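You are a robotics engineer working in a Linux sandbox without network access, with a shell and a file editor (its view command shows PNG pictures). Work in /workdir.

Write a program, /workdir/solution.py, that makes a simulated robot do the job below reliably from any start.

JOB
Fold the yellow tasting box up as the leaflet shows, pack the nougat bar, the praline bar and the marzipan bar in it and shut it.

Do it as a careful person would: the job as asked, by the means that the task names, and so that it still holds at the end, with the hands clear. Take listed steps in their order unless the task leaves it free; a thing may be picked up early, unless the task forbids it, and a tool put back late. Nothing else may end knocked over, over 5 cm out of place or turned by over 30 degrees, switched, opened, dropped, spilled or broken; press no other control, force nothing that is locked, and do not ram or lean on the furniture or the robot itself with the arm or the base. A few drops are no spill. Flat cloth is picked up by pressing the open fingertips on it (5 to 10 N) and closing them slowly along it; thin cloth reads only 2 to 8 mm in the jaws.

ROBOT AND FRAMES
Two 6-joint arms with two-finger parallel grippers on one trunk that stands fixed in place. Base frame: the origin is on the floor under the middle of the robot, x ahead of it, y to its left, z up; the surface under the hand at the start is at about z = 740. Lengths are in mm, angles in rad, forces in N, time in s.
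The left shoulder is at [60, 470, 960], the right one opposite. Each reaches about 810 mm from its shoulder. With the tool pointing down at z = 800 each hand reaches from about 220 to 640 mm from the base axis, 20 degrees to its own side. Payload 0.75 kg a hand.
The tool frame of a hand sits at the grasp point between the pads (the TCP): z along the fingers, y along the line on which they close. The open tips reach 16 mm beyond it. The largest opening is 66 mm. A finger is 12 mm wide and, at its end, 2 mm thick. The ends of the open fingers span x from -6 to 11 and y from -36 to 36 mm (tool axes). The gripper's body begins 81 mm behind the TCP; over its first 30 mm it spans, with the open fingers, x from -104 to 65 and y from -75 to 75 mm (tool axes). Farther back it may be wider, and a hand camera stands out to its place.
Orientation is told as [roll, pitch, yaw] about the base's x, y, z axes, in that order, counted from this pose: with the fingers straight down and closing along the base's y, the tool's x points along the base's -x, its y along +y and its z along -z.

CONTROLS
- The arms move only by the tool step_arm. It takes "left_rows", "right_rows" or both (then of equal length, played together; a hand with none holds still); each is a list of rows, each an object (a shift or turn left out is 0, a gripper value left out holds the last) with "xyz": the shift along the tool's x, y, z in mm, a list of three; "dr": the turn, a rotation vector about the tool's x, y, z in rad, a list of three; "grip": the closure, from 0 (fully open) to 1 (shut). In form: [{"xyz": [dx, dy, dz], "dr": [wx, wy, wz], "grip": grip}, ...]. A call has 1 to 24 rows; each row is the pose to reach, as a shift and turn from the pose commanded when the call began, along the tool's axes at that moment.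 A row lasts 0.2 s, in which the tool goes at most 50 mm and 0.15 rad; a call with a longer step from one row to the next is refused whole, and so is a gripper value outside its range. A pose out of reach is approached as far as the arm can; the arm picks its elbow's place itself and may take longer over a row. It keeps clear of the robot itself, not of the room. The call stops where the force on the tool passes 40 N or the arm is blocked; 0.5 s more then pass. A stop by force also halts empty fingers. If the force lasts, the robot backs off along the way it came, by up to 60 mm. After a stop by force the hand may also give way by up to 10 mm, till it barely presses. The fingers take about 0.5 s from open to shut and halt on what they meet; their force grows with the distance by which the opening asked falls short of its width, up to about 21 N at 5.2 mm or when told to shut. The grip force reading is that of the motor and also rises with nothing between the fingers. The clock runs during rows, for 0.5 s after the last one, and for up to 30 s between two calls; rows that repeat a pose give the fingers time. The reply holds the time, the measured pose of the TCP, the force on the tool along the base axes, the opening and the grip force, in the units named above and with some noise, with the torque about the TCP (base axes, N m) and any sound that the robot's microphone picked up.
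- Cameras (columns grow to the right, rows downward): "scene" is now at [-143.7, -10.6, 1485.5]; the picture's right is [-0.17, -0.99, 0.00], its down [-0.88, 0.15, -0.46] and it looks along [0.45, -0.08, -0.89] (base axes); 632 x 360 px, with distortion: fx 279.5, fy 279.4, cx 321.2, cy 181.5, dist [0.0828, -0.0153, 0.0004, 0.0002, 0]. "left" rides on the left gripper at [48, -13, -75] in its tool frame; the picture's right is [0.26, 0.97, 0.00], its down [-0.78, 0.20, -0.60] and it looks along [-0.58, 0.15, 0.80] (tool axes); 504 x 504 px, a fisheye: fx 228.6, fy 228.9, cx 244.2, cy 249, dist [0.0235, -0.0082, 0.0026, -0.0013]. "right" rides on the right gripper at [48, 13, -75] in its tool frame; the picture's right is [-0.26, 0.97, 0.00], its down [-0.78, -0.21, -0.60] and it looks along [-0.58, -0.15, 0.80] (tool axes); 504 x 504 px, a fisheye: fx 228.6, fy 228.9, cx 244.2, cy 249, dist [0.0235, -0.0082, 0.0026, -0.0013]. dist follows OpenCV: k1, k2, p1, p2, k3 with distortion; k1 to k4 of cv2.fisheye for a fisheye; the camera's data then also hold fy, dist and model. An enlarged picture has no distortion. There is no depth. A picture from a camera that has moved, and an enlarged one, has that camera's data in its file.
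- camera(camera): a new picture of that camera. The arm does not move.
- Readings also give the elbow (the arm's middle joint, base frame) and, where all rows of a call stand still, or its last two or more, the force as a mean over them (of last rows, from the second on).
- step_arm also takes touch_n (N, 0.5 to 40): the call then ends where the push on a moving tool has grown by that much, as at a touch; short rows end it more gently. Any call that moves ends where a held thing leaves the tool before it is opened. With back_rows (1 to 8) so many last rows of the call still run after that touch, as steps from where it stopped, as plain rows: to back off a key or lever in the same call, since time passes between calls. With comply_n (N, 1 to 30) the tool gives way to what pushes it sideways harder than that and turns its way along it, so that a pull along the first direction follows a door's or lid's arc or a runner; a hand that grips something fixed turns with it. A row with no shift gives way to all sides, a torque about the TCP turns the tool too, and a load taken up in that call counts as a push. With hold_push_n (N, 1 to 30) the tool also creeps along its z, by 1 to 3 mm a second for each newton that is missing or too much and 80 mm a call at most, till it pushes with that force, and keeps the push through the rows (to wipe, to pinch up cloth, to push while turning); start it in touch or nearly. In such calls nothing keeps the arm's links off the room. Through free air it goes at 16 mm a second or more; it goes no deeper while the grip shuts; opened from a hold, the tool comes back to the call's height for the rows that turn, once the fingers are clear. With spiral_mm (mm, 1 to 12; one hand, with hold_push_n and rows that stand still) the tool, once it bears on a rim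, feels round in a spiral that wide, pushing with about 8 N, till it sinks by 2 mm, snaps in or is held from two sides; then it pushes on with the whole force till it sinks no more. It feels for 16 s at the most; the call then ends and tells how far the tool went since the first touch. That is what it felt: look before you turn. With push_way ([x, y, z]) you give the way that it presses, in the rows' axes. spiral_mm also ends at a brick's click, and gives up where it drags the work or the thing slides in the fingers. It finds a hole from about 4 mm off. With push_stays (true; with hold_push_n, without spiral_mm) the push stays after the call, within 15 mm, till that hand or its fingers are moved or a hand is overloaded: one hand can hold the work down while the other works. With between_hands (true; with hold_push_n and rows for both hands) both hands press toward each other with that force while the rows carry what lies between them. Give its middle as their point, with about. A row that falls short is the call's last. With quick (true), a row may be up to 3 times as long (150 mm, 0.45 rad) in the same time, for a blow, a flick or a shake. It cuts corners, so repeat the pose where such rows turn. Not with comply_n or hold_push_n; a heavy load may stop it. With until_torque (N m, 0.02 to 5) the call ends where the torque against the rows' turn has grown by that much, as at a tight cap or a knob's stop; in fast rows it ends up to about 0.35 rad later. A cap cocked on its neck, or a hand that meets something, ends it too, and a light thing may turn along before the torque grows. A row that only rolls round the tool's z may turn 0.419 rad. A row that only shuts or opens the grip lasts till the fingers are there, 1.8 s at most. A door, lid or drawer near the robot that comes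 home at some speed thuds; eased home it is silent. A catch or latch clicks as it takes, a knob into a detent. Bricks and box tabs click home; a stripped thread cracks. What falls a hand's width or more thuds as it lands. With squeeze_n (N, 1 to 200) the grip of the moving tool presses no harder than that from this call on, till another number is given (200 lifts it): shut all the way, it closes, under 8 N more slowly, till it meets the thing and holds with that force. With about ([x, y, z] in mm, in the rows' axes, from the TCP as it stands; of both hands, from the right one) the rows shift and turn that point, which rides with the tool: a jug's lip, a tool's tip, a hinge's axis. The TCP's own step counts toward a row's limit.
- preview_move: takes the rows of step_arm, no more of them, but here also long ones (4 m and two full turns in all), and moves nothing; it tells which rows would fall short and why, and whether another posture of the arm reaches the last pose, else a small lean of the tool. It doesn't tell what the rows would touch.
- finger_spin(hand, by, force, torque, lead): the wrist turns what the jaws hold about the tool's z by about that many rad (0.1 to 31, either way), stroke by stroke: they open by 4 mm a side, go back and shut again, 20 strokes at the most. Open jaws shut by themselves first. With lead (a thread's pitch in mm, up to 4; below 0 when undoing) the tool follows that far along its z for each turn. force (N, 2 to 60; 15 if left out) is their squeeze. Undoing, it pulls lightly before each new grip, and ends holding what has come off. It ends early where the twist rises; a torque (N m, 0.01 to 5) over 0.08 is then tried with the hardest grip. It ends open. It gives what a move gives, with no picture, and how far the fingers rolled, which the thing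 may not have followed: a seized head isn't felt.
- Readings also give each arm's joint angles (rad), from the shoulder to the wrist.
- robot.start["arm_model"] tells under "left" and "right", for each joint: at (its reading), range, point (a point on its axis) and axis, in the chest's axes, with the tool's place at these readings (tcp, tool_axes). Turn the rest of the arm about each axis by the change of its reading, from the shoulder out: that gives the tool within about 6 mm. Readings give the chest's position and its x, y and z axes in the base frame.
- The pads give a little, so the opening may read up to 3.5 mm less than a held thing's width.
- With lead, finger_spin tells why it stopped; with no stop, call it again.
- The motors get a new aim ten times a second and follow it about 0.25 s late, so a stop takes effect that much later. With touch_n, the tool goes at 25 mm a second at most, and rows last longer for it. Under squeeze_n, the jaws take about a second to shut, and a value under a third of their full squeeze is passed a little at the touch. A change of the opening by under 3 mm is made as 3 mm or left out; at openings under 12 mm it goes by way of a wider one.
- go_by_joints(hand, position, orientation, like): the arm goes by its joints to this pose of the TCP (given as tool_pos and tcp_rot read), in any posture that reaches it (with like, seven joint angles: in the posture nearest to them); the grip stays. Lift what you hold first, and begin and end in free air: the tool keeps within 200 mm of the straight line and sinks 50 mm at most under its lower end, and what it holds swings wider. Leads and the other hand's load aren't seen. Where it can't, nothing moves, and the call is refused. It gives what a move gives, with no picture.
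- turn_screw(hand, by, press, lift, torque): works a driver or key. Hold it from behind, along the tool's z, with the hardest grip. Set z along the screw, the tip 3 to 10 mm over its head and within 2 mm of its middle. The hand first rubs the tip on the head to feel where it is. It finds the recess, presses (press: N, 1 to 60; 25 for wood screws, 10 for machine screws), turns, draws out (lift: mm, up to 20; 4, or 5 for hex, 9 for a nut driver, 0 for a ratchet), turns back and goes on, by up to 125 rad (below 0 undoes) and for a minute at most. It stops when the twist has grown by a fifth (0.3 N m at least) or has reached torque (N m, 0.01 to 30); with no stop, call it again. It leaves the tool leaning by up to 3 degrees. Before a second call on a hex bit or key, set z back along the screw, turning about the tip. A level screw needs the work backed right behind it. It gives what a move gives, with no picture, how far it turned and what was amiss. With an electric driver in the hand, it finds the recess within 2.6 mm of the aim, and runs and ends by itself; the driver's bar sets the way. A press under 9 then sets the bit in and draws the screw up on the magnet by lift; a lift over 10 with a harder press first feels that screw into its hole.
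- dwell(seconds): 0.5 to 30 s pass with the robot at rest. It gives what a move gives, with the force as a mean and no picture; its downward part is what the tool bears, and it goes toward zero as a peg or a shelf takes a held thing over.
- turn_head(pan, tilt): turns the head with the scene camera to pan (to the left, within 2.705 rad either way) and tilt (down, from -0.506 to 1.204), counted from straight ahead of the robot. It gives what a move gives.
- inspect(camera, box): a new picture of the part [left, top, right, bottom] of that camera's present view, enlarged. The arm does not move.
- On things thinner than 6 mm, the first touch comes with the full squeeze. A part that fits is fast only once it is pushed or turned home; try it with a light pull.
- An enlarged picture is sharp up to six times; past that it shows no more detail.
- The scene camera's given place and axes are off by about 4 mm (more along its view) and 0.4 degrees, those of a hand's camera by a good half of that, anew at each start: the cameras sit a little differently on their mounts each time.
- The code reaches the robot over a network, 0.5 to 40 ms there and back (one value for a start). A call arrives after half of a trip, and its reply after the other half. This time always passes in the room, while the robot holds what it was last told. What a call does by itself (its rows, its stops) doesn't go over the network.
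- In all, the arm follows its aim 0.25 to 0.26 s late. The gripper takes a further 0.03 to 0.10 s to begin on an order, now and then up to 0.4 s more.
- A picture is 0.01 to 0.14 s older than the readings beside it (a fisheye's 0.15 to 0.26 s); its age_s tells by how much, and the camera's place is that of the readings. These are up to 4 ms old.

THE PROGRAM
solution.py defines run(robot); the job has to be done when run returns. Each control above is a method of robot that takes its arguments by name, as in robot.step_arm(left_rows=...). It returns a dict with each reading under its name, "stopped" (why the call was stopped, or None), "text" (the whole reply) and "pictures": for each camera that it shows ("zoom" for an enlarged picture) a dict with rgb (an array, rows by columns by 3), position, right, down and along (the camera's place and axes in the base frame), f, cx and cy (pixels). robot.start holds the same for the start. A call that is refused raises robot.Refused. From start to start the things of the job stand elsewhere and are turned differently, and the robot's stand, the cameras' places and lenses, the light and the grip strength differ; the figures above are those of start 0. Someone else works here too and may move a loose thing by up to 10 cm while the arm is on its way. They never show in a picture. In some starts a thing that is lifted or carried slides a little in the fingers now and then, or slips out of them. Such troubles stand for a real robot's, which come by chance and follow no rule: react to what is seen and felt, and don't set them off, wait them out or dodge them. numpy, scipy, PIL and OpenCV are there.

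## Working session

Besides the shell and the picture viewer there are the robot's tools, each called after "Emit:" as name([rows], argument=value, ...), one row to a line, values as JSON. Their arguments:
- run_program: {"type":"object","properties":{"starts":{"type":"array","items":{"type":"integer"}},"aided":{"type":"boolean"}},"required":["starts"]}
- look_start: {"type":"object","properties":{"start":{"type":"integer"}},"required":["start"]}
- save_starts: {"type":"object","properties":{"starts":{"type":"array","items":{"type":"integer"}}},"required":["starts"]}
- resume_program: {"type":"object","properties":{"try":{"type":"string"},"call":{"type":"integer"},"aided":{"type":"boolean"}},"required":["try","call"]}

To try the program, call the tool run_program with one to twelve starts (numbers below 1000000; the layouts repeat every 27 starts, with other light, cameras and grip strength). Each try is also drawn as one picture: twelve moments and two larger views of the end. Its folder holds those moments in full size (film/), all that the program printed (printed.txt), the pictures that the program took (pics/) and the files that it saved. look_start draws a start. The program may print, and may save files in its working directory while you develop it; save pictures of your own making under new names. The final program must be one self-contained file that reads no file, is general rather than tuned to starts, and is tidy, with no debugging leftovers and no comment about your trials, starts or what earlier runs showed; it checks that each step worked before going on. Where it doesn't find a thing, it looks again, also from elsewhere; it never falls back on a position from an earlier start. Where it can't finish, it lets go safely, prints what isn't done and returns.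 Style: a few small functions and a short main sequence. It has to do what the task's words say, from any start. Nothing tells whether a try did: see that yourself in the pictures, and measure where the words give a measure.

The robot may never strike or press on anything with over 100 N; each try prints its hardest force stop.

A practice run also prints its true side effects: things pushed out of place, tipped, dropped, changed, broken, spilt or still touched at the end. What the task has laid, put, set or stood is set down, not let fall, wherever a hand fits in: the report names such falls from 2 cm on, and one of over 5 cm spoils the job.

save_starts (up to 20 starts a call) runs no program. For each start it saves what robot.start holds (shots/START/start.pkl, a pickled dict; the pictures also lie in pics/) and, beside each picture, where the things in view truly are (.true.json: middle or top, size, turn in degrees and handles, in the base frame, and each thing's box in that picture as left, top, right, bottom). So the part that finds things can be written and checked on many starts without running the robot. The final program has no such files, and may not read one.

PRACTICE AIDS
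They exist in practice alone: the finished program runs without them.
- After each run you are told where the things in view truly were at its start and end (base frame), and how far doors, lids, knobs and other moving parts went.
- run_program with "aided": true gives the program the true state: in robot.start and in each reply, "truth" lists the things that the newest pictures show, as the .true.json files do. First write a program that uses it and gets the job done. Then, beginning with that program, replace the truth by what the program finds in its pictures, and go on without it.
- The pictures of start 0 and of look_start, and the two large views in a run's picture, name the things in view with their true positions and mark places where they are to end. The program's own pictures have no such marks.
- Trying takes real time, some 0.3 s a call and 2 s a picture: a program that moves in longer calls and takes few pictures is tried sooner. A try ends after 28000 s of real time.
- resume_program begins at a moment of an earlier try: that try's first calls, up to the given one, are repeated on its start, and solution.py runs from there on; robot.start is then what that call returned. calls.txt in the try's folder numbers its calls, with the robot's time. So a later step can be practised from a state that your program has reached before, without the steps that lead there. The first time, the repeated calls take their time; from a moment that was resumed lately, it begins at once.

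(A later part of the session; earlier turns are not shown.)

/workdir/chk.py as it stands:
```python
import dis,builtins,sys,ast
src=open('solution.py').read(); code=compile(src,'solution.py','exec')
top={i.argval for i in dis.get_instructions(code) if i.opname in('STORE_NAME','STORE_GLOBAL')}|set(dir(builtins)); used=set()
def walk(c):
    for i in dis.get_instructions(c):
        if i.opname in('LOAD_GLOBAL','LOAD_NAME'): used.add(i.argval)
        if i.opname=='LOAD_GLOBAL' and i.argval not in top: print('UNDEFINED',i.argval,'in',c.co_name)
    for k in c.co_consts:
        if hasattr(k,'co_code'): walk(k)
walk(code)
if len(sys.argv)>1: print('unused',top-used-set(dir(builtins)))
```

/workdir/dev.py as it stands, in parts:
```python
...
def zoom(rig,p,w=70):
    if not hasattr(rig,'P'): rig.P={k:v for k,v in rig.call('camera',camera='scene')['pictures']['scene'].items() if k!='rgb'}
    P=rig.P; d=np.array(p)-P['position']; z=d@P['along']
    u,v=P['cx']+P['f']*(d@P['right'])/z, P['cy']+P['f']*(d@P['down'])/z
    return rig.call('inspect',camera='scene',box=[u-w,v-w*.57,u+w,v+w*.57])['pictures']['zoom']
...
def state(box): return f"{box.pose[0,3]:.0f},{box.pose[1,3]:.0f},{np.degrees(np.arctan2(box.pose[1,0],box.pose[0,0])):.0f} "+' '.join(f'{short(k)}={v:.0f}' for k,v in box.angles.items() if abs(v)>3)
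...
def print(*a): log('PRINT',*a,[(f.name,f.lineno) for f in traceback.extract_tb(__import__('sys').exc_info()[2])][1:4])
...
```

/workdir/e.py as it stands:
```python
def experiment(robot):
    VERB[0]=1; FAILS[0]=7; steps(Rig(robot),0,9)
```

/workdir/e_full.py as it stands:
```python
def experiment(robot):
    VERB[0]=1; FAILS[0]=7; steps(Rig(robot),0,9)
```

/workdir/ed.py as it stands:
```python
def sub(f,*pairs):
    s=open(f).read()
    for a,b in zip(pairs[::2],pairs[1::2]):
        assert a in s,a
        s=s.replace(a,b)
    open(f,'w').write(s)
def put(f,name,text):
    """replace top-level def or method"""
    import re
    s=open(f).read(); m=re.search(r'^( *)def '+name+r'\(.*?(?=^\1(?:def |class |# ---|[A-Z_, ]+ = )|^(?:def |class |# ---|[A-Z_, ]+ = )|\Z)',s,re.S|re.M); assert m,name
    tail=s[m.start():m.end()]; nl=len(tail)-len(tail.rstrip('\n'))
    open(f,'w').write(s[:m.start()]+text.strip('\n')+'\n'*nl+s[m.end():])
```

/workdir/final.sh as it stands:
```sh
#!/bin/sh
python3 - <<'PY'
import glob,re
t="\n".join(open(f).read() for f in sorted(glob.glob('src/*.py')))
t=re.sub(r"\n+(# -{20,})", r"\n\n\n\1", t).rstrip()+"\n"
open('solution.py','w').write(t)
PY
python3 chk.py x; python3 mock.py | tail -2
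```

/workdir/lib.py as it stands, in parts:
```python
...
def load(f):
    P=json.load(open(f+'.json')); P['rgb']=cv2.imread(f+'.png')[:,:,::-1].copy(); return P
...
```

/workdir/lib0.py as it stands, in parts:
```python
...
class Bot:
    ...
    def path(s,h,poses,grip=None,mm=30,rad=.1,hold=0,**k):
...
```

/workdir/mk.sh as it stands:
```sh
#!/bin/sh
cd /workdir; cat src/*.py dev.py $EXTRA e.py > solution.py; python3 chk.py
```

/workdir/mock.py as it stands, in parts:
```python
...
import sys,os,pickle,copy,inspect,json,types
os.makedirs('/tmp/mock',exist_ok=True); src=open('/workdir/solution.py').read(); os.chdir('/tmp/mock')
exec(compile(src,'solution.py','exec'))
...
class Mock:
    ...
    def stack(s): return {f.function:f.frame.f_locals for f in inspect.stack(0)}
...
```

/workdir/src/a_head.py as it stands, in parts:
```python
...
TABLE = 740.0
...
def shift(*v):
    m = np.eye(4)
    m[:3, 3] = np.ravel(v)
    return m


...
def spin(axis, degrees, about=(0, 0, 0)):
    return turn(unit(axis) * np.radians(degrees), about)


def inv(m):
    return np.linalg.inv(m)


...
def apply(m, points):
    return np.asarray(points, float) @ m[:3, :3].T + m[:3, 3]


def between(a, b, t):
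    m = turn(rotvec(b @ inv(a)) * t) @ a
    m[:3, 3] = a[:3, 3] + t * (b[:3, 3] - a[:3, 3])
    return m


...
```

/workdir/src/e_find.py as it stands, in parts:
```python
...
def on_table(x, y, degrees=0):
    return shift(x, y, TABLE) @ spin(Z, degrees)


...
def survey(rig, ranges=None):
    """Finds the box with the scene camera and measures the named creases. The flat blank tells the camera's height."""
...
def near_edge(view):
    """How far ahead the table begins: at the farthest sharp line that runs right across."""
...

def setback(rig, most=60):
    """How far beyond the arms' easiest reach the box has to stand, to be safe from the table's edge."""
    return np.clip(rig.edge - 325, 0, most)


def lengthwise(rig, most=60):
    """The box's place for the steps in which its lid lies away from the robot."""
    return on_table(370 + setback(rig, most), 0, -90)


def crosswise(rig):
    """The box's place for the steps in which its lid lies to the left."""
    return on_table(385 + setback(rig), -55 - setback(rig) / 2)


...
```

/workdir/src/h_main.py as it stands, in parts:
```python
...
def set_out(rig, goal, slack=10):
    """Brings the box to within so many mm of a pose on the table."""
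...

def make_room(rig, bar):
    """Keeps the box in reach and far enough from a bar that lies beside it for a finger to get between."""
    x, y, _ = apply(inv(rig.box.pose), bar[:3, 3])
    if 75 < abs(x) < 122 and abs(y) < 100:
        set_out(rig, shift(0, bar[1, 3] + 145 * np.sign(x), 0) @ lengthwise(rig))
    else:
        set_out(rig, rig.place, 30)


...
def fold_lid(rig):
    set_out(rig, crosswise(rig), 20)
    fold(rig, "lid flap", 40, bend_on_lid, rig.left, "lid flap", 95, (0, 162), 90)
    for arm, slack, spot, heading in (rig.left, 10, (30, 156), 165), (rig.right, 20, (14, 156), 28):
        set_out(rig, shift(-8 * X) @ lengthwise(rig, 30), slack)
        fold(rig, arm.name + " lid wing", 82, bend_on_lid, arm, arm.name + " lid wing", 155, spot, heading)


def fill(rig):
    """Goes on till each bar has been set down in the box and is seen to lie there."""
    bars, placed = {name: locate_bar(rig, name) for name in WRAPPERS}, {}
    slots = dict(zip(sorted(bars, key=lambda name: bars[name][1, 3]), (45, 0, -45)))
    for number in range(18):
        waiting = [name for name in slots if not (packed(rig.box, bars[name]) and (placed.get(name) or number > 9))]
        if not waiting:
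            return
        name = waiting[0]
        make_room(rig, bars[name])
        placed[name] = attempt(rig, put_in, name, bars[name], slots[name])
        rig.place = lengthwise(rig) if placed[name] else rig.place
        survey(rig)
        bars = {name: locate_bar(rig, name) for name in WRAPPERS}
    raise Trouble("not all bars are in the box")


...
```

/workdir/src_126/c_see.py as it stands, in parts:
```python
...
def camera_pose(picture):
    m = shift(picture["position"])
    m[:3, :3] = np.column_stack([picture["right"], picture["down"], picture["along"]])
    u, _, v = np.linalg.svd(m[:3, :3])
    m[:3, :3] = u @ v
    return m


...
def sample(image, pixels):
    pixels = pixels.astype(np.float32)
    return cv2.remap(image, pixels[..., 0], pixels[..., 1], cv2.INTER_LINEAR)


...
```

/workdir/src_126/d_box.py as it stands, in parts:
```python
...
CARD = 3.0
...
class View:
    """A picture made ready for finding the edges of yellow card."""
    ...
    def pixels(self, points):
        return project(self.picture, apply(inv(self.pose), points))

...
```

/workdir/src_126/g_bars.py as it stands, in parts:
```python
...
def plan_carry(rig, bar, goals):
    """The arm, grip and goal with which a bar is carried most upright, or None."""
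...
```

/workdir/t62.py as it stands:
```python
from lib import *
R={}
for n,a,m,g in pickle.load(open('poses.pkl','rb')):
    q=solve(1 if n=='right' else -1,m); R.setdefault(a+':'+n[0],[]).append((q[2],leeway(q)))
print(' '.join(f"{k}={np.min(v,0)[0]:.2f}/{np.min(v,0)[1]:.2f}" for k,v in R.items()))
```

```bash
cd /workdir && cat > /tmp/edit3.py <<'EOF'
import sys; sys.path.insert(0,'/workdir')
from ed import *
sub('src/e_find.py','''def setback(rig, most=60):''','''def setback(rig):''','''rig.edge - 325, 0, most)''','''rig.edge - 325, 0, 60)''',
'''def lengthwise(rig, most=60):''','''def lengthwise(rig, y=0):''','''on_table(370 + setback(rig, most), 0, -90)''','''on_table(370 + setback(rig), y, -90)''',
'''-55 - setback(rig) / 2''','''-55 - 0.7 * setback(rig)''')
sub('src/h_main.py','''shift(-8 * X) @ lengthwise(rig, 30)''','''on_table(362 + setback(rig) / 4, 0, -90)''')
put('src/h_main.py','make_room','''def make_room(rig, bar, place):
    """Brings the box to its place, or far enough from a bar that lies beside it for a finger to get between."""
    x, y, _ = apply(inv(rig.box.pose), bar[:3, 3])
    if 75 < abs(x) < 122 and abs(y) < 100:
        set_out(rig, lengthwise(rig, bar[1, 3] + 145 * np.sign(x)))
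    else:
        set_out(rig, place, 30 - setback(rig) / 4)
    return rig.place
''')
sub('src/h_main.py','''    for number in range(18):
''','''    places = {name: lengthwise(rig, np.sign(bar[1, 3]) * setback(rig)) for name, bar in bars.items()}
    for number in range(18):
''','''        make_room(rig, bars[name])
''','''        places[name] = make_room(rig, bars[name], places[name])
''','''        rig.place = lengthwise(rig) if placed[name] else rig.place
''','')
EOF
python3 /tmp/edit3.py; ./final.sh; for e in 340 380 400; do echo EDGE $e; EDGE=$e python3 mock.py | tail -6; python3 t62.py; done; grep -n -A12 "^def make_room" src/h_main.py
```

```text
unused {'run'}
The box is folded, packed and shut.
EDGE 340
The box is folded, packed and shut.
:l=1.27/0.42 :r=1.40/0.46 put_aside:l=1.99/0.50 put_aside:r=2.13/0.76 slide:l=1.04/0.18 slide:r=1.09/0.27 fold_side:l=1.43/0.34 fold_side:r=1.15/0.35 fold_ear:r=1.05/0.26 fold_ear:l=1.01/0.24 raise_front:l=1.26/0.25 raise_front:r=1.19/0.31 bend_inner_wall:l=1.28/0.24 bend_inner_wall:r=1.21/0.17 lock_front:l=1.30/0.24 lock_front:r=1.39/0.41 press_front:r=1.90/0.42 press_front:l=2.11/0.76 raise_back:r=1.23/0.20 raise_back:l=1.59/0.51 bend_on_lid:l=0.96/0.08 bend_on_lid:r=0.89/0.05 put_in:r=0.81/0.15 put_in:l=0.71/0.09 shut_lid:r=1.72/0.43 shut_lid:l=1.15/0.28
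EDGE 380
Stopped: not all bars are in the box. Not done: fill, shut.
:l=1.27/0.42 :r=1.40/0.46 put_aside:r=1.81/0.57 put_aside:l=2.13/0.76 slide:l=1.04/0.17 slide:r=0.76/0.13 fold_side:l=1.26/0.26 fold_side:r=0.97/0.27 fold_ear:r=0.81/0.14 fold_ear:l=0.77/0.12 raise_front:l=1.08/0.15 raise_front:r=1.08/0.25 bend_inner_wall:l=1.08/0.15 bend_inner_wall:r=1.00/0.15 lock_front:l=1.10/0.15 lock_front:r=1.25/0.34 press_front:r=1.80/0.38 press_front:l=2.13/0.76 raise_back:r=1.16/0.14 raise_back:l=1.34/0.42 bend_on_lid:l=0.90/0.05 bend_on_lid:r=0.86/0.03 put_in:r=0.91/0.19 put_in:l=1.17/0.32
EDGE 400
Stopped: not all bars are in the box. Not done: fill, shut.
:l=1.27/0.42 :r=1.40/0.46 put_aside:r=1.73/0.57 put_aside:l=2.13/0.76 slide:l=0.81/0.06 slide:r=0.68/0.09 fold_side:l=1.24/0.24 fold_side:r=0.93/0.26 fold_ear:r=0.78/0.13 fold_ear:l=0.73/0.11 raise_front:l=0.95/0.09 raise_front:r=1.01/0.22 bend_inner_wall:l=0.95/0.09 bend_inner_wall:r=0.86/0.09 lock_front:l=0.97/0.09 lock_front:r=1.16/0.30 press_front:r=1.79/0.38 press_front:l=2.13/0.76 raise_back:r=1.15/0.14 raise_back:l=1.29/0.40 bend_on_lid:l=0.88/0.04 bend_on_lid:r=0.86/0.03 put_in:r=0.91/0.18 put_in:l=1.16/0.33
85:def make_room(rig, bar, place):
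86-    """Brings the box to its place, or far enough from a bar that lies beside it for a finger to get between."""
87-    x, y, _ = apply(inv(rig.box.pose), bar[:3, 3])
88-    if 75 < abs(x) < 122 and abs(y) < 100:
89-        set_out(rig, lengthwise(rig, bar[1, 3] + 145 * np.sign(x)))
90-    else:
91-        set_out(rig, place, 30 - setback(rig) / 4)
92-    return rig.place
93-
94-
95-def lay_out(rig):
96-    clear_table(rig)
97-    set_out(rig, lengthwise(rig))
```

```bash
cd /workdir && cat > t65.py <<'EOF'
from lib import *
rig=SimpleNamespace(left=SimpleNamespace(side=-1),right=SimpleNamespace(side=1))
for x,y in (370,0),(400,0),(425,0),(440,10),(425,-45):
    o=[]
    for bx,by,yaw in (486,-337,-85),(486,-337,-45),(486,-337,0),(486,-337,45),(600,-300,40),(613,415,-159),(470,-200,10):
        box=on_table(x,y if by<0 else -y,-90)
        p=plan_carry(rig,on_table(bx,by,yaw),[box@shift(0,3,CARD)@spin(Z,a) for a in(0,180)])
        o.append('None' if p is None else str(np.degrees(np.arcsin((p[2]@p[1])[:2,2])).round()))
    print(x,y,*o)
EOF
python3 t65.py
```

```text
370 0 [0. 0.] [0. 0.] [0. 0.] [0. 0.] [0. 0.] [0. 0.] [0. 0.]
400 0 [0. 0.] [0. 0.] [0. 0.] [0. 0.] [0. 0.] [0. 0.] [0. 0.]
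425 0 [12. -0.] [12. -0.] [12. -0.] [12. -0.] [12. -0.] [12. -0.] [12. -0.]
440 10 [24. -0.] [24. -0.] [24. -0.] [24. -0.] [24. -0.] [24.  0.] [24. -0.]
425 -45 [0. 0.] [0. 0.] [0. 0.] [0. 0.] [0. 0.] [0. 0.] [0. 0.]
```

```bash
cd /workdir && cat > /tmp/edit4.py <<'EOF'
import sys; sys.path.insert(0,'/workdir')
from ed import *
put('src/h_main.py','make_room','''def make_room(rig, bar):
    """Keeps the box in reach and far enough from a bar that lies beside it for a finger to get between."""
    x, y, _ = apply(inv(rig.box.pose), bar[:3, 3])
    if 75 < abs(x) < 122 and abs(y) < 100:
        set_out(rig, lengthwise(rig, bar[1, 3] + 145 * np.sign(x)))
    else:
        set_out(rig, rig.place, 30)
''')
sub('src/h_main.py','''    places = {name: lengthwise(rig, np.sign(bar[1, 3]) * setback(rig)) for name, bar in bars.items()}
''','','''        places[name] = make_room(rig, bars[name], places[name])
''','''        make_room(rig, bars[name])
''','''slots[name])
        survey(rig)
''','''slots[name])
        rig.place = lengthwise(rig) if placed[name] else rig.place
        survey(rig)
''','''(45, 0, -45)))
''','''(45, 0, -45)))
    rig.place = lengthwise(rig)
''')
EOF
python3 /tmp/edit4.py; cp e_full.py e.py; ./mk.sh; EDGE=380 python3 mock.py; sed -n '/after 6/,$p' /tmp/mock/log.txt | cut -c1-150 | head -24
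```

```text
#572 MARK after 8 shut t 845.4000000000015 real 40
#436 MARK after 6 fold_lid t 654.3000000000015 real 31
#437  bar nougat [ 463. -417.] 
#439 slide
#441  look r [0,0,-3] 92% 376,-3,-89 FW=89 WT=88 IW=91 BW=32 lid=7 flap=50 RS=89 RFE=89 RBE=91 RLW=83 LS=89 LFE=89 LBE=97 LLW=97
#445  survey 85% 376,-3,-89 FW=89 WT=88 IW=91 BW=33 lid=7 flap=50 RS=89 RFE=89 RBE=91 RLW=83 LS=89 LFE=89 LBE=97 LLW=97
#445 slide
#447  look r [1,0,0] 94% 375,-4,-88 FW=89 WT=88 IW=91 BW=33 lid=7 flap=51 RS=89 RFE=89 RBE=92 RLW=82 LS=89 LFE=89 LBE=98 LLW=93
#455  survey 91% 425,0,-90 FW=89 WT=88 IW=91 BW=33 lid=8 flap=52 RS=89 RFE=89 RBE=92 RLW=78 LS=89 LFE=89 LBE=98 LLW=93
#455 put_in nougat 45
#466  look r [0,-1,2] 92% 425,-0,-90 FW=89 WT=88 IW=91 BW=33 lid=10 flap=50 RS=89 RFE=89 RBE=92 RLW=78 LS=89 LFE=89 LBE=98 LLW=92
#476  survey 92% 425,-0,-90 FW=89 WT=88 IW=91 BW=34 lid=10 flap=51 RS=89 RFE=89 RBE=92 RLW=79 LS=89 LFE=89 LBE=98 LLW=92
#477  bar nougat [431. -45.] 
#479 put_in praline 0
#490  look r [1,-1,0] 98% 425,-0,-89 FW=89 WT=88 IW=91 BW=33 lid=12 flap=49 RS=89 RFE=89 RBE=91 RLW=79 LS=89 LFE=89 LBE=98 LLW=92
#500  survey 91% 425,-0,-89 FW=89 WT=88 IW=91 BW=34 lid=12 flap=49 RS=89 RFE=89 RBE=92 RLW=80 LS=89 LFE=89 LBE=98 LLW=92
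#501  bar nougat [431. -45.] 
#503 put_in marzipan -45
#514  look l [0,1,1] 93% 424,0,-90 FW=89 WT=88 IW=91 BW=34 lid=12 flap=48 RS=89 RFE=89 RBE=92 RLW=80 LS=89 LFE=89 LBE=99 LLW=92
#524  survey 91% 424,0,-90 FW=89 WT=88 IW=91 BW=35 lid=12 flap=48 RS=89 RFE=89 RBE=92 RLW=81 LS=89 LFE=89 LBE=99 LLW=92
#525  bar nougat [431. -45.] 
#527 MARK after 7 fill t 762.2000000000013 real 35
#527 slide
#529  look r [-1,1,-1] 85% 424,-0,-89 FW=89 WT=88 IW=91 BW=35 lid=13 flap=49 RS=89 RFE=89 RBE=92 RLW=80 LS=89 LFE=89 LBE=100 LLW=87
#538  survey 91% 440,-93,0 FW=89 WT=88 IW=91 BW=35 lid=13 flap=49 RS=89 RFE=89 RBE=92 RLW=80 LS=89 LFE=89 LBE=100 LLW=86
```

```bash
cd /workdir
cp e_full.py e.py; ./mk.sh
```

```text
(no output)
```

Emit:
run_program(starts=[26,53,80,107,43,44], aided=true)

```text
start 26: the program ran to its end; ended at 1102 s after 686 calls; force stops 0; side effects: none; picture: runs/129_start26/film.png
truly, at the start (base frame, mm): yellow tasting box middle [504.0, 252.0, 741.0], turned -172.0 degrees; nougat bar middle [491.0, -225.0, 750.0], turned -89.0 degrees; yellow tasting box inside top [504.0, 250.0, 743.0], turned -172.0 degrees; praline bar middle [628.0, -215.0, 750.0], turned 40.0 degrees; marzipan bar middle [613.0, 415.0, 750.0], turned -159.0 degrees; yellow tasting box right front ear middle [394.0, 319.0, 741.0], turned to -0.0 degrees (shut 90.0, open 0.0); yellow tasting box right side middle [404.0, 238.0, 741.0], turned to 0.0 degrees (shut 90.0, open 0.0); yellow tasting box right back ear middle [415.0, 160.0, 741.0], turned to 0.0 degrees (shut 90.0, open 0.0); yellow tasting box front wall middle [493.0, 331.0, 741.0], turned to -0.0 degrees (shut 90.0, open 0.0); yellow tasting box wall top middle [490.0, 353.0, 741.0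], turned to -0.0 degrees (shut 90.0, open 0.0); yellow tasting box inner wall middle [487.0, 374.0, 741.0], turned to 0.0 degrees (shut 90.0, open 0.0); yellow tasting box back wall middle [514.0, 172.0, 741.0], turned to -0.0 degrees (shut 90.0, open 0.0); yellow tasting box right lid wing middle [435.0, 83.0, 741.0], turned to 0.0 degrees (shut 90.0, open 0.0); yellow tasting box lid middle [524.0, 98.0, 741.0], turned to -0.0 degrees (shut 90.0, open 0.0); yellow tasting box left front ear middle [592.0, 345.0, 741.0], turned to 0.0 degrees (shut 90.0, open 0.0); yellow tasting box left side middle [603.0, 265.0, 741.0], turned to 0.0 degrees (shut 90.0, open 0.0)
truly, at the end (base frame, mm): yellow tasting box middle [432.0, -88.0, 741.0], turned 3.0 degrees; nougat bar middle [434.0, -86.0, 753.0], turned 2.0 degrees; yellow tasting box inside top [432.0, -87.0, 743.0], turned 3.0 degrees; praline bar middle [479.0, -82.0, 753.0], turned -176.0 degrees; marzipan bar middle [387.0, -95.0, 753.0], turned -177.0 degrees; yellow tasting box wall top middle [435.0, -147.0, 779.0], turned to 89.5 degrees (shut 90.0, open 0.0); yellow tasting box front wall middle [435.0, -150.0, 760.0], turned to 89.2 degrees (shut 90.0, open 0.0); yellow tasting box inner wall middle [435.0, -143.0, 760.0], turned to 89.4 degrees (shut 90.0, open 0.0); yellow tasting box lid flap middle [435.0, -138.0, 760.0], turned to 83.0 degrees (shut 90.0, open 0.0); yellow tasting box left side middle [350.0, -93.0, 760.0], turned to 89.8 degrees (shut 90.0, open 0.0); yellow tasting box left lid wing middle [355.0, -87.0, 763.0], turned to 92.5 degrees (shut 90.0, open 0.0); yellow tasting box lid middle [431.0, -81.0, 776.0], turned to 96.0 degrees (shut 90.0, open 0.0); yellow tasting box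 left back ear middle [368.0, -33.0, 760.0], turned to 89.2 degrees (shut 90.0, open 0.0); yellow tasting box right lid wing middle [508.0, -79.0, 763.0], turned to 93.9 degrees (shut 90.0, open 0.0); yellow tasting box right side middle [513.0, -84.0, 760.0], turned to 89.8 degrees (shut 90.0, open 0.0)
truly, parts that move: yellow tasting box right front ear turns from 90 (shut) to 0 (open) degrees: -0 at the start, -5.3 to 147.4 on the way, 89.4 at the end; yellow tasting box right side turns from 90 (shut) to 0 (open) degrees: 0 at the start, -0.1 to 136.8 on the way, 89.8 at the end; yellow tasting box right back ear turns from 90 (shut) to 0 (open) degrees: 0 at the start, -5.3 to 146.6 on the way, 89.2 at the end; yellow tasting box front wall turns from 90 (shut) to 0 (open) degrees: -0 at the start, -0.1 to 91.1 on the way, 89.2 at the end; yellow tasting box wall top turns from 90 (shut) to 0 (open) degrees: -0 at the start, -0 to 91.6 on the way, 89.5 at the end; yellow tasting box inner wall turns from 90 (shut) to 0 (open) degrees: 0 at the start, 0 to 125.3 on the way, 89.4 at the end; yellow tasting box back wall turns from 90 (shut) to 0 (open) degrees: -0 at the start, -0.2 to 90.7 on the way, 86.2 at the end; yellow tasting box right lid wing turns from 90 (shut) to 0 (open) degrees: 0 at the start, -0.1 to 162.2 on the way, 93.9 at the end

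start 53: the program ran to its end; ended at 1094 s after 696 calls; force stops 0; side effects: none; picture: runs/129_start53/film.png
truly, at the start (base frame, mm): yellow tasting box middle [504.0, 252.0, 741.0], turned -172.0 degrees; nougat bar middle [491.0, -225.0, 750.0], turned -89.0 degrees; yellow tasting box inside top [504.0, 250.0, 743.0], turned -172.0 degrees; praline bar middle [628.0, -215.0, 750.0], turned 40.0 degrees; marzipan bar middle [613.0, 415.0, 750.0], turned -159.0 degrees; yellow tasting box front wall middle [493.0, 331.0, 741.0], turned to -0.0 degrees (shut 90.0, open 0.0); yellow tasting box right front ear middle [394.0, 319.0, 741.0], turned to -0.0 degrees (shut 90.0, open 0.0); yellow tasting box wall top middle [490.0, 353.0, 741.0], turned to -0.0 degrees (shut 90.0, open 0.0); yellow tasting box right side middle [404.0, 238.0, 741.0], turned to 0.0 degrees (shut 90.0, open 0.0); yellow tasting box inner wall middle [487.0, 374.0, 741.0], turned to 0.0 degrees (shut 90.0, open 0.0); yellow tasting box back wall middle [514.0, 172.0, 741.0], turned to -0.0 degrees (shut 90.0, open 0.0); yellow tasting box right back ear middle [415.0, 160.0, 741.0], turned to 0.0 degrees (shut 90.0, open 0.0); yellow tasting box left front ear middle [592.0, 345.0, 741.0], turned to 0.0 degrees (shut 90.0, open 0.0); yellow tasting box left side middle [603.0, 265.0, 741.0], turned to 0.0 degrees (shut 90.0, open 0.0); yellow tasting box left back ear middle [613.0, 186.0, 741.0], turned to 0.0 degrees (shut 90.0, open 0.0); yellow tasting box lid middle [524.0, 98.0, 741.0], turned to -0.0 degrees (shut 90.0, open 0.0)
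truly, at the end (base frame, mm): yellow tasting box middle [434.0, -95.0, 741.0], turned 1.0 degrees; nougat bar middle [436.0, -90.0, 753.0], turned 2.0 degrees; yellow tasting box inside top [434.0, -93.0, 743.0], turned 1.0 degrees; praline bar middle [482.0, -92.0, 753.0], turned -178.0 degrees; marzipan bar middle [387.0, -95.0, 753.0], turned 1.0 degrees; yellow tasting box wall top middle [435.0, -154.0, 779.0], turned to 88.7 degrees (shut 90.0, open 0.0); yellow tasting box front wall middle [435.0, -157.0, 760.0], turned to 89.2 degrees (shut 90.0, open 0.0); yellow tasting box inner wall middle [435.0, -150.0, 760.0], turned to 90.2 degrees (shut 90.0, open 0.0); yellow tasting box lid flap middle [435.0, -145.0, 758.0], turned to 82.2 degrees (shut 90.0, open 0.0); yellow tasting box left side middle [352.0, -96.0, 760.0], turned to 89.8 degrees (shut 90.0, open 0.0); yellow tasting box left lid wing middle [358.0, -90.0, 762.0], turned to 93.4 degrees (shut 90.0, open 0.0); yellow tasting box lid middle [434.0, -88.0, 775.0], turned to 96.9 degrees (shut 90.0, open 0.0); yellow tasting box left back ear middle [373.0, -37.0, 760.0], turned to 89.4 degrees (shut 90.0, open 0.0); yellow tasting box right side middle [516.0, -94.0, 760.0], turned to 89.8 degrees (shut 90.0, open 0.0); yellow tasting box right lid wing middle [510.0, -88.0, 762.0], turned to 93.4 degrees (shut 90.0, open 0.0)
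truly, parts that move: yellow tasting box front wall turns from 90 (shut) to 0 (open) degrees: -0 at the start, -0.1 to 90.9 on the way, 89.2 at the end; yellow tasting box right front ear turns from 90 (shut) to 0 (open) degrees: -0 at the start, -10.6 to 147.1 on the way, 89.4 at the end; yellow tasting box wall top turns from 90 (shut) to 0 (open) degrees: -0 at the start, -0 to 91.1 on the way, 88.7 at the end; yellow tasting box right side turns from 90 (shut) to 0 (open) degrees: 0 at the start, -0.1 to 139.2 on the way, 89.8 at the end; yellow tasting box inner wall turns from 90 (shut) to 0 (open) degrees: 0 at the start, 0 to 125.9 on the way, 90.2 at the end; yellow tasting box back wall turns from 90 (shut) to 0 (open) degrees: -0 at the start, -0.2 to 90.7 on the way, 86.4 at the end; yellow tasting box right back ear turns from 90 (shut) to 0 (open) degrees: 0 at the start, -10.6 to 147 on the way, 89.4 at the end; yellow tasting box left front ear turns from 90 (shut) to 0 (open) degrees: 0 at the start, -6.6 to 150.7 on the way, 89.4 at the end

start 80: the program ran to its end; ended at 1034 s after 636 calls; force stops 0; side effects: none; picture: runs/129_start80/film.png
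truly, at the start (base frame, mm): yellow tasting box middle [504.0, 252.0, 741.0], turned -172.0 degrees; nougat bar middle [491.0, -225.0, 750.0], turned -89.0 degrees; yellow tasting box inside top [504.0, 250.0, 743.0], turned -172.0 degrees; praline bar middle [628.0, -215.0, 750.0], turned 40.0 degrees; marzipan bar middle [613.0, 415.0, 750.0], turned -159.0 degrees; yellow tasting box inner wall middle [487.0, 374.0, 741.0], turned to 0.0 degrees (shut 90.0, open 0.0); yellow tasting box wall top middle [490.0, 353.0, 741.0], turned to -0.0 degrees (shut 90.0, open 0.0); yellow tasting box front wall middle [493.0, 331.0, 741.0], turned to -0.0 degrees (shut 90.0, open 0.0); yellow tasting box right front ear middle [394.0, 319.0, 741.0], turned to -0.0 degrees (shut 90.0, open 0.0); yellow tasting box right side middle [404.0, 238.0, 741.0], turned to 0.0 degrees (shut 90.0, open 0.0); yellow tasting box left front ear middle [592.0, 345.0, 741.0], turned to 0.0 degrees (shut 90.0, open 0.0); yellow tasting box left side middle [603.0, 265.0, 741.0], turned to 0.0 degrees (shut 90.0, open 0.0); yellow tasting box back wall middle [514.0, 172.0, 741.0], turned to -0.0 degrees (shut 90.0, open 0.0); yellow tasting box right back ear middle [415.0, 160.0, 741.0], turned to 0.0 degrees (shut 90.0, open 0.0); yellow tasting box right lid wing middle [435.0, 83.0, 741.0], turned to 0.0 degrees (shut 90.0, open 0.0); yellow tasting box left back ear middle [613.0, 186.0, 741.0], turned to 0.0 degrees (shut 90.0, open 0.0)
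truly, at the end (base frame, mm): yellow tasting box middle [431.0, -98.0, 741.0], turned 2.0 degrees; nougat bar middle [434.0, -94.0, 753.0], turned 2.0 degrees; yellow tasting box inside top [431.0, -96.0, 743.0], turned 2.0 degrees; praline bar middle [479.0, -91.0, 753.0], turned -177.0 degrees; marzipan bar middle [386.0, -101.0, 753.0], turned -178.0 degrees; yellow tasting box wall top middle [433.0, -156.0, 779.0], turned to 88.9 degrees (shut 90.0, open 0.0); yellow tasting box front wall middle [433.0, -160.0, 760.0], turned to 89.1 degrees (shut 90.0, open 0.0); yellow tasting box inner wall middle [433.0, -152.0, 760.0], turned to 90.0 degrees (shut 90.0, open 0.0); yellow tasting box lid flap middle [433.0, -148.0, 759.0], turned to 82.6 degrees (shut 90.0, open 0.0); yellow tasting box left side middle [350.0, -101.0, 760.0], turned to 89.8 degrees (shut 90.0, open 0.0); yellow tasting box left lid wing middle [353.0, -95.0, 762.0], turned to 87.7 degrees (shut 90.0, open 0.0); yellow tasting box lid middle [431.0, -90.0, 776.0], turned to 96.4 degrees (shut 90.0, open 0.0); yellow tasting box left back ear middle [369.0, -41.0, 760.0], turned to 89.2 degrees (shut 90.0, open 0.0); yellow tasting box right lid wing middle [507.0, -89.0, 762.0], turned to 94.4 degrees (shut 90.0, open 0.0); yellow tasting box right side middle [513.0, -95.0, 760.0], turned to 89.8 degrees (shut 90.0, open 0.0)
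truly, parts that move: yellow tasting box inner wall turns from 90 (shut) to 0 (open) degrees: 0 at the start, 0 to 124.9 on the way, 90 at the end; yellow tasting box wall top turns from 90 (shut) to 0 (open) degrees: -0 at the start, -0 to 91 on the way, 88.9 at the end; yellow tasting box front wall turns from 90 (shut) to 0 (open) degrees: -0 at the start, -0.1 to 90.8 on the way, 89.1 at the end; yellow tasting box right front ear turns from 90 (shut) to 0 (open) degrees: -0 at the start, -8 to 149.6 on the way, 89.4 at the end; yellow tasting box right side turns from 90 (shut) to 0 (open) degrees: 0 at the start, -0.1 to 138 on the way, 89.8 at the end; yellow tasting box left front ear turns from 90 (shut) to 0 (open) degrees: 0 at the start, -4.3 to 147.8 on the way, 89.4 at the end; yellow tasting box left side turns from 90 (shut) to 0 (open) degrees: 0 at the start, -0.1 to 136.3 on the way, 89.8 at the end; yellow tasting box back wall turns from 90 (shut) to 0 (open) degrees: -0 at the start, -0 to 90.7 on the way, 86.2 at the end

start 107: the program ran to its end; ended at 1061 s after 662 calls; force stops 0; side effects: none; picture: runs/129_start107/film.png
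truly, at the start (base frame, mm): yellow tasting box middle [504.0, 252.0, 741.0], turned -172.0 degrees; nougat bar middle [491.0, -225.0, 750.0], turned -89.0 degrees; yellow tasting box inside top [504.0, 250.0, 743.0], turned -172.0 degrees; praline bar middle [628.0, -215.0, 750.0], turned 40.0 degrees; marzipan bar middle [613.0, 415.0, 750.0], turned -159.0 degrees; yellow tasting box right front ear middle [394.0, 319.0, 741.0], turned to -0.0 degrees (shut 90.0, open 0.0); yellow tasting box front wall middle [493.0, 331.0, 741.0], turned to -0.0 degrees (shut 90.0, open 0.0); yellow tasting box wall top middle [490.0, 353.0, 741.0], turned to -0.0 degrees (shut 90.0, open 0.0); yellow tasting box right side middle [404.0, 238.0, 741.0], turned to 0.0 degrees (shut 90.0, open 0.0); yellow tasting box inner wall middle [487.0, 374.0, 741.0], turned to 0.0 degrees (shut 90.0, open 0.0); yellow tasting box right back ear middle [415.0, 160.0, 741.0], turned to 0.0 degrees (shut 90.0, open 0.0); yellow tasting box right lid wing middle [435.0, 83.0, 741.0], turned to 0.0 degrees (shut 90.0, open 0.0); yellow tasting box left front ear middle [592.0, 345.0, 741.0], turned to 0.0 degrees (shut 90.0, open 0.0); yellow tasting box back wall middle [514.0, 172.0, 741.0], turned to -0.0 degrees (shut 90.0, open 0.0); yellow tasting box left side middle [603.0, 265.0, 741.0], turned to 0.0 degrees (shut 90.0, open 0.0); yellow tasting box lid flap middle [533.0, 28.0, 741.0], turned to 0.0 degrees (shut 90.0, open 0.0)
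truly, at the end (base frame, mm): yellow tasting box middle [433.0, -88.0, 741.0], turned 2.0 degrees; nougat bar middle [437.0, -86.0, 753.0], turned 2.0 degrees; yellow tasting box inside top [433.0, -86.0, 743.0], turned 2.0 degrees; praline bar middle [482.0, -83.0, 753.0], turned -175.0 degrees; marzipan bar middle [388.0, -92.0, 753.0], turned -178.0 degrees; yellow tasting box wall top middle [435.0, -147.0, 779.0], turned to 89.9 degrees (shut 90.0, open 0.0); yellow tasting box front wall middle [435.0, -150.0, 760.0], turned to 89.2 degrees (shut 90.0, open 0.0); yellow tasting box inner wall middle [435.0, -143.0, 760.0], turned to 89.0 degrees (shut 90.0, open 0.0); yellow tasting box lid flap middle [435.0, -138.0, 759.0], turned to 82.6 degrees (shut 90.0, open 0.0); yellow tasting box left side middle [351.0, -91.0, 760.0], turned to 89.8 degrees (shut 90.0, open 0.0); yellow tasting box left lid wing middle [356.0, -85.0, 762.0], turned to 91.9 degrees (shut 90.0, open 0.0); yellow tasting box lid middle [433.0, -81.0, 776.0], turned to 96.4 degrees (shut 90.0, open 0.0); yellow tasting box left back ear middle [371.0, -32.0, 760.0], turned to 89.2 degrees (shut 90.0, open 0.0)
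truly, parts that move: yellow tasting box right front ear turns from 90 (shut) to 0 (open) degrees: -0 at the start, -7.7 to 149.6 on the way, 89.4 at the end; yellow tasting box front wall turns from 90 (shut) to 0 (open) degrees: -0 at the start, -0.1 to 92.2 on the way, 89.2 at the end; yellow tasting box wall top turns from 90 (shut) to 0 (open) degrees: -0 at the start, -0 to 91.8 on the way, 89.9 at the end; yellow tasting box right side turns from 90 (shut) to 0 (open) degrees: 0 at the start, -0.1 to 137.9 on the way, 89.8 at the end; yellow tasting box inner wall turns from 90 (shut) to 0 (open) degrees: 0 at the start, 0 to 125.4 on the way, 89 at the end; yellow tasting box right back ear turns from 90 (shut) to 0 (open) degrees: 0 at the start, -7.7 to 146.8 on the way, 89.2 at the end; yellow tasting box right lid wing turns from 90 (shut) to 0 (open) degrees: 0 at the start, -0.1 to 160.1 on the way, 93.2 at the end; yellow tasting box left front ear turns from 90 (shut) to 0 (open) degrees: 0 at the start, -6.8 to 150.1 on the way, 89.9 at the end

start 43: the program ran to its end; ended at 1020 s after 632 calls; force stops 0; side effects: none; picture: runs/129_start43/film.png
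truly, at the start (base frame, mm): yellow tasting box middle [452.0, 98.0, 741.0], turned 123.0 degrees; nougat bar middle [436.0, -219.0, 750.0], turned 11.0 degrees; yellow tasting box inside top [450.0, 97.0, 743.0], turned 123.0 degrees; praline bar middle [622.0, -251.0, 750.0], turned -12.0 degrees; marzipan bar middle [617.0, 348.0, 750.0], turned 102.0 degrees; yellow tasting box left lid wing middle [369.0, -64.0, 741.0], turned to 0.0 degrees (shut 90.0, open 0.0); yellow tasting box right back ear middle [331.0, 139.0, 741.0], turned to 0.0 degrees (shut 90.0, open 0.0); yellow tasting box lid flap middle [262.0, -25.0, 741.0], turned to -0.0 degrees (shut 90.0, open 0.0); yellow tasting box right lid wing middle [270.0, 88.0, 741.0], turned to 0.0 degrees (shut 90.0, open 0.0); yellow tasting box right side middle [397.0, 182.0, 741.0], turned to 0.0 degrees (shut 90.0, open 0.0); yellow tasting box lid middle [322.0, 14.0, 741.0], turned to -0.0 degrees (shut 90.0, open 0.0); yellow tasting box left back ear middle [440.0, -29.0, 741.0], turned to 0.0 degrees (shut 90.0, open 0.0); yellow tasting box back wall middle [385.0, 55.0, 741.0], turned to -0.0 degrees (shut 90.0, open 0.0); yellow tasting box right front ear middle [466.0, 226.0, 741.0], turned to 0.0 degrees (shut 90.0, open 0.0); yellow tasting box left side middle [506.0, 14.0, 741.0], turned to 0.0 degrees (shut 90.0, open 0.0); yellow tasting box front wall middle [519.0, 142.0, 741.0], turned to -0.0 degrees (shut 90.0, open 0.0)
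truly, at the end (base frame, mm): yellow tasting box middle [384.0, -64.0, 741.0], turned 3.0 degrees; nougat bar middle [430.0, -59.0, 753.0], turned -176.0 degrees; yellow tasting box inside top [384.0, -62.0, 743.0], turned 3.0 degrees; praline bar middle [387.0, -61.0, 753.0], turned 5.0 degrees; marzipan bar middle [340.0, -61.0, 753.0], turned -177.0 degrees; yellow tasting box wall top middle [387.0, -122.0, 779.0], turned to 89.1 degrees (shut 90.0, open 0.0); yellow tasting box front wall middle [388.0, -125.0, 760.0], turned to 89.2 degrees (shut 90.0, open 0.0); yellow tasting box inner wall middle [387.0, -118.0, 760.0], turned to 89.8 degrees (shut 90.0, open 0.0); yellow tasting box lid flap middle [387.0, -114.0, 760.0], turned to 83.0 degrees (shut 90.0, open 0.0); yellow tasting box left side middle [303.0, -68.0, 760.0], turned to 89.7 degrees (shut 90.0, open 0.0); yellow tasting box left lid wing middle [309.0, -62.0, 763.0], turned to 97.4 degrees (shut 90.0, open 0.0); yellow tasting box lid middle [384.0, -56.0, 776.0], turned to 96.0 degrees (shut 90.0, open 0.0)
truly, parts that move: yellow tasting box left lid wing turns from 90 (shut) to 0 (open) degrees: 0 at the start, -0.1 to 167.6 on the way, 97.4 at the end; yellow tasting box right back ear turns from 90 (shut) to 0 (open) degrees: 0 at the start, -3.9 to 146.9 on the way, 89.2 at the end; yellow tasting box lid flap turns from 90 (shut) to 0 (open) degrees: -0 at the start, -0 to 107.5 on the way, 83 at the end; yellow tasting box right lid wing turns from 90 (shut) to 0 (open) degrees: 0 at the start, 0 to 158.2 on the way, 92 at the end; yellow tasting box right side turns from 90 (shut) to 0 (open) degrees: 0 at the start, -0.1 to 136.1 on the way, 89.7 at the end; yellow tasting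 box lid turns from 90 (shut) to 0 (open) degrees: -0 at the start, -0.2 to 96 on the way, 96 at the end; yellow tasting box left back ear turns from 90 (shut) to 0 (open) degrees: 0 at the start, -8.1 to 146.7 on the way, 89.2 at the end; yellow tasting box back wall turns from 90 (shut) to 0 (open) degrees: -0 at the start, -0.3 to 90.7 on the way, 86.2 at the end

start 44: the program ran to its end; ended at 973 s after 586 calls; force stops 0; side effects: none; picture: runs/129_start44/film.png
truly, at the start (base frame, mm): yellow tasting box middle [453.0, -41.0, 741.0], turned 4.0 degrees; nougat bar middle [414.0, -289.0, 750.0], turned -110.0 degrees; yellow tasting box inside top [453.0, -39.0, 743.0], turned 4.0 degrees; praline bar middle [643.0, -255.0, 750.0], turned -171.0 degrees; marzipan bar middle [535.0, 297.0, 750.0], turned 169.0 degrees; yellow tasting box left front ear middle [360.0, -129.0, 741.0], turned to 0.0 degrees (shut 90.0, open 0.0); yellow tasting box left side middle [354.0, -48.0, 741.0], turned to 0.0 degrees (shut 90.0, open 0.0); yellow tasting box left back ear middle [348.0, 31.0, 741.0], turned to 0.0 degrees (shut 90.0, open 0.0); yellow tasting box left lid wing middle [351.0, 110.0, 741.0], turned to 0.0 degrees (shut 90.0, open 0.0); yellow tasting box wall top middle [461.0, -142.0, 741.0], turned to -0.0 degrees (shut 90.0, open 0.0); yellow tasting box inner wall middle [463.0, -164.0, 741.0], turned to 0.0 degrees (shut 90.0, open 0.0); yellow tasting box front wall middle [460.0, -121.0, 741.0], turned to -0.0 degrees (shut 90.0, open 0.0); yellow tasting box back wall middle [447.0, 40.0, 741.0], turned to -0.0 degrees (shut 90.0, open 0.0); yellow tasting box lid middle [442.0, 114.0, 741.0], turned to -0.0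 degrees (shut 90.0, open 0.0); yellow tasting box lid flap middle [436.0, 185.0, 741.0], turned to 0.0 degrees (shut 90.0, open 0.0); yellow tasting box right front ear middle [559.0, -114.0, 741.0], turned to 0.0 degrees (shut 90.0, open 0.0)
truly, at the end (base frame, mm): yellow tasting box middle [391.0, -70.0, 741.0], turned 3.0 degrees; nougat bar middle [433.0, -64.0, 753.0], turned 3.0 degrees; yellow tasting box inside top [391.0, -68.0, 743.0], turned 3.0 degrees; praline bar middle [383.0, -68.0, 753.0], turned 2.0 degrees; marzipan bar middle [344.0, -71.0, 753.0], turned -179.0 degrees; yellow tasting box wall top middle [394.0, -128.0, 779.0], turned to 87.9 degrees (shut 90.0, open 0.0); yellow tasting box front wall middle [395.0, -131.0, 760.0], turned to 89.2 degrees (shut 90.0, open 0.0); yellow tasting box inner wall middle [394.0, -124.0, 761.0], turned to 91.0 degrees (shut 90.0, open 0.0); yellow tasting box lid flap middle [394.0, -120.0, 758.0], turned to 82.3 degrees (shut 90.0, open 0.0); yellow tasting box left side middle [310.0, -74.0, 760.0], turned to 89.8 degrees (shut 90.0, open 0.0); yellow tasting box left lid wing middle [315.0, -68.0, 762.0], turned to 91.5 degrees (shut 90.0, open 0.0); yellow tasting box lid middle [391.0, -62.0, 776.0], turned to 96.7 degrees (shut 90.0, open 0.0); yellow tasting box right side middle [473.0, -65.0, 760.0], turned to 89.8 degrees (shut 90.0, open 0.0); yellow tasting box right lid wing middle [468.0, -60.0, 762.0], turned to 91.6 degrees (shut 90.0, open 0.0)
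truly, parts that move: yellow tasting box left front ear turns from 90 (shut) to 0 (open) degrees: 0 at the start, -11.5 to 148.2 on the way, 89.4 at the end; yellow tasting box left side turns from 90 (shut) to 0 (open) degrees: 0 at the start, -0.1 to 139.5 on the way, 89.8 at the end; yellow tasting box left back ear turns from 90 (shut) to 0 (open) degrees: 0 at the start, -11.5 to 146.4 on the way, 89.4 at the end; yellow tasting box left lid wing turns from 90 (shut) to 0 (open) degrees: 0 at the start, 0 to 157.2 on the way, 91.5 at the end; yellow tasting box wall top turns from 90 (shut) to 0 (open) degrees: -0 at the start, -0 to 89.9 on the way, 87.9 at the end; yellow tasting box inner wall turns from 90 (shut) to 0 (open) degrees: 0 at the start, 0 to 126 on the way, 91 at the end; yellow tasting box front wall turns from 90 (shut) to 0 (open) degrees: -0 at the start, -0.1 to 91.1 on the way, 89.2 at the end; yellow tasting box back wall turns from 90 (shut) to 0 (open) degrees: -0 at the start, -0.3 to 90.7 on the way, 86.3 at the end
```

```bash
cd /workdir && cp -r src src_129; grep -E "PRINT|EXC" runs/129_*/log.txt | cut -c5-130; cat > t66.py <<'EOF'
from lib import *
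for d in sorted(glob.glob(f'runs/{sys.argv[1]}_*')):
    P=load(sorted(glob.glob(d+'/pics/*zoom.png'))[0][:-4]); v=View(P,camera_pose(P))
    x, y, z = np.mgrid[250:480:2, -400:400:8, TABLE:TABLE + 1][..., 0]
    logs = np.log(sample(v.rgb, v.pixels(np.stack([x, y, z], -1))) + 12); p=np.abs(np.median(logs[4:] - logs[:-4], 1)).max(1); x=x[2:-2,0]
    S=pickle.load(open(d+'/state.pkl','rb'))
    print(d[5:],'edge',S[max(S)][0]['edge'],'peaks',[(int(x[i]),round(float(p[i]),2)) for i in range(1,len(p)-1) if p[i]>0.06 and p[i]>=p[i-1] and p[i]>p[i+1]][-3:])
EOF
python3 t66.py 129; for s in 26 53; do grep -E "^#[0-9]+ (slide|put_|MARK)" runs/129_start$s/log.txt | awk '{printf "%s ", ($2=="MARK")?"|":$2}'; echo; done; sed -n '1,/after 1/p' runs/129_start53/log.txt | grep survey | cut -c1-60
```

```text
/129_start107/log.txt:#579 PRINT put_in: the marzipan bar has been moved [('put_in', 1460), ('pick', 1403), ('come_over', 1375
/129_start26/log.txt:#34 PRINT put_aside: the bar is not in the hand [('put_aside', 1427), ('put_down', 1414), ('carry', 1366)
/129_start53/log.txt:#55 PRINT put_aside: the bar is not in the hand [('put_aside', 1426), ('carry', 1366), ('require', 27)]
/129_start53/log.txt:#608 PRINT put_in: the bar is not in the hand [('put_in', 1462), ('lift_over', 1433), ('carry', 1366)]
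129_start107 edge 374.0 peaks [(358, 0.2), (378, 0.2)]
129_start26 edge 372.0 peaks [(360, 0.34), (378, 0.21)]
129_start43 edge 332.0 peaks [(318, 0.3), (336, 0.31)]
129_start44 edge 340.0 peaks [(320, 0.22), (338, 0.32)]
129_start53 edge 380.0 peaks [(364, 0.25), (382, 0.37)]
129_start80 edge 380.0 peaks [(360, 0.34), (378, 0.35)]
| put_aside put_aside put_aside slide slide slide slide slide | | | slide | slide | slide slide | slide put_in put_in put_in | slide | 
| put_aside put_aside put_aside slide slide slide slide slide | | | slide | slide | slide | slide put_in put_in put_in put_in | slide | 
#20  survey 92% 504,252,-172 d(-2,3,-0)
#95  survey 92% 497,178,-166 d(-1,4,0)
#105  survey 93% 468,55,-164 d(-1,4,-0)
#115  survey 92% 446,38,-136 d(-2,4,1)
#125  survey 88% 431,8,-103 d(-1,3,1)
#135  survey 93% 428,-4,-90 d(-2,3,0)
```

```bash
cd /workdir && ./final.sh && cp solution.py solution_final_v2.py && grep -n -i -E "truth|aided|start [0-9]|trial|debug|TODO|open\(|pickle" solution.py; wc -l solution.py
```

```text
unused {'run'}
The box is folded, packed and shut.
1641 solution.py
```

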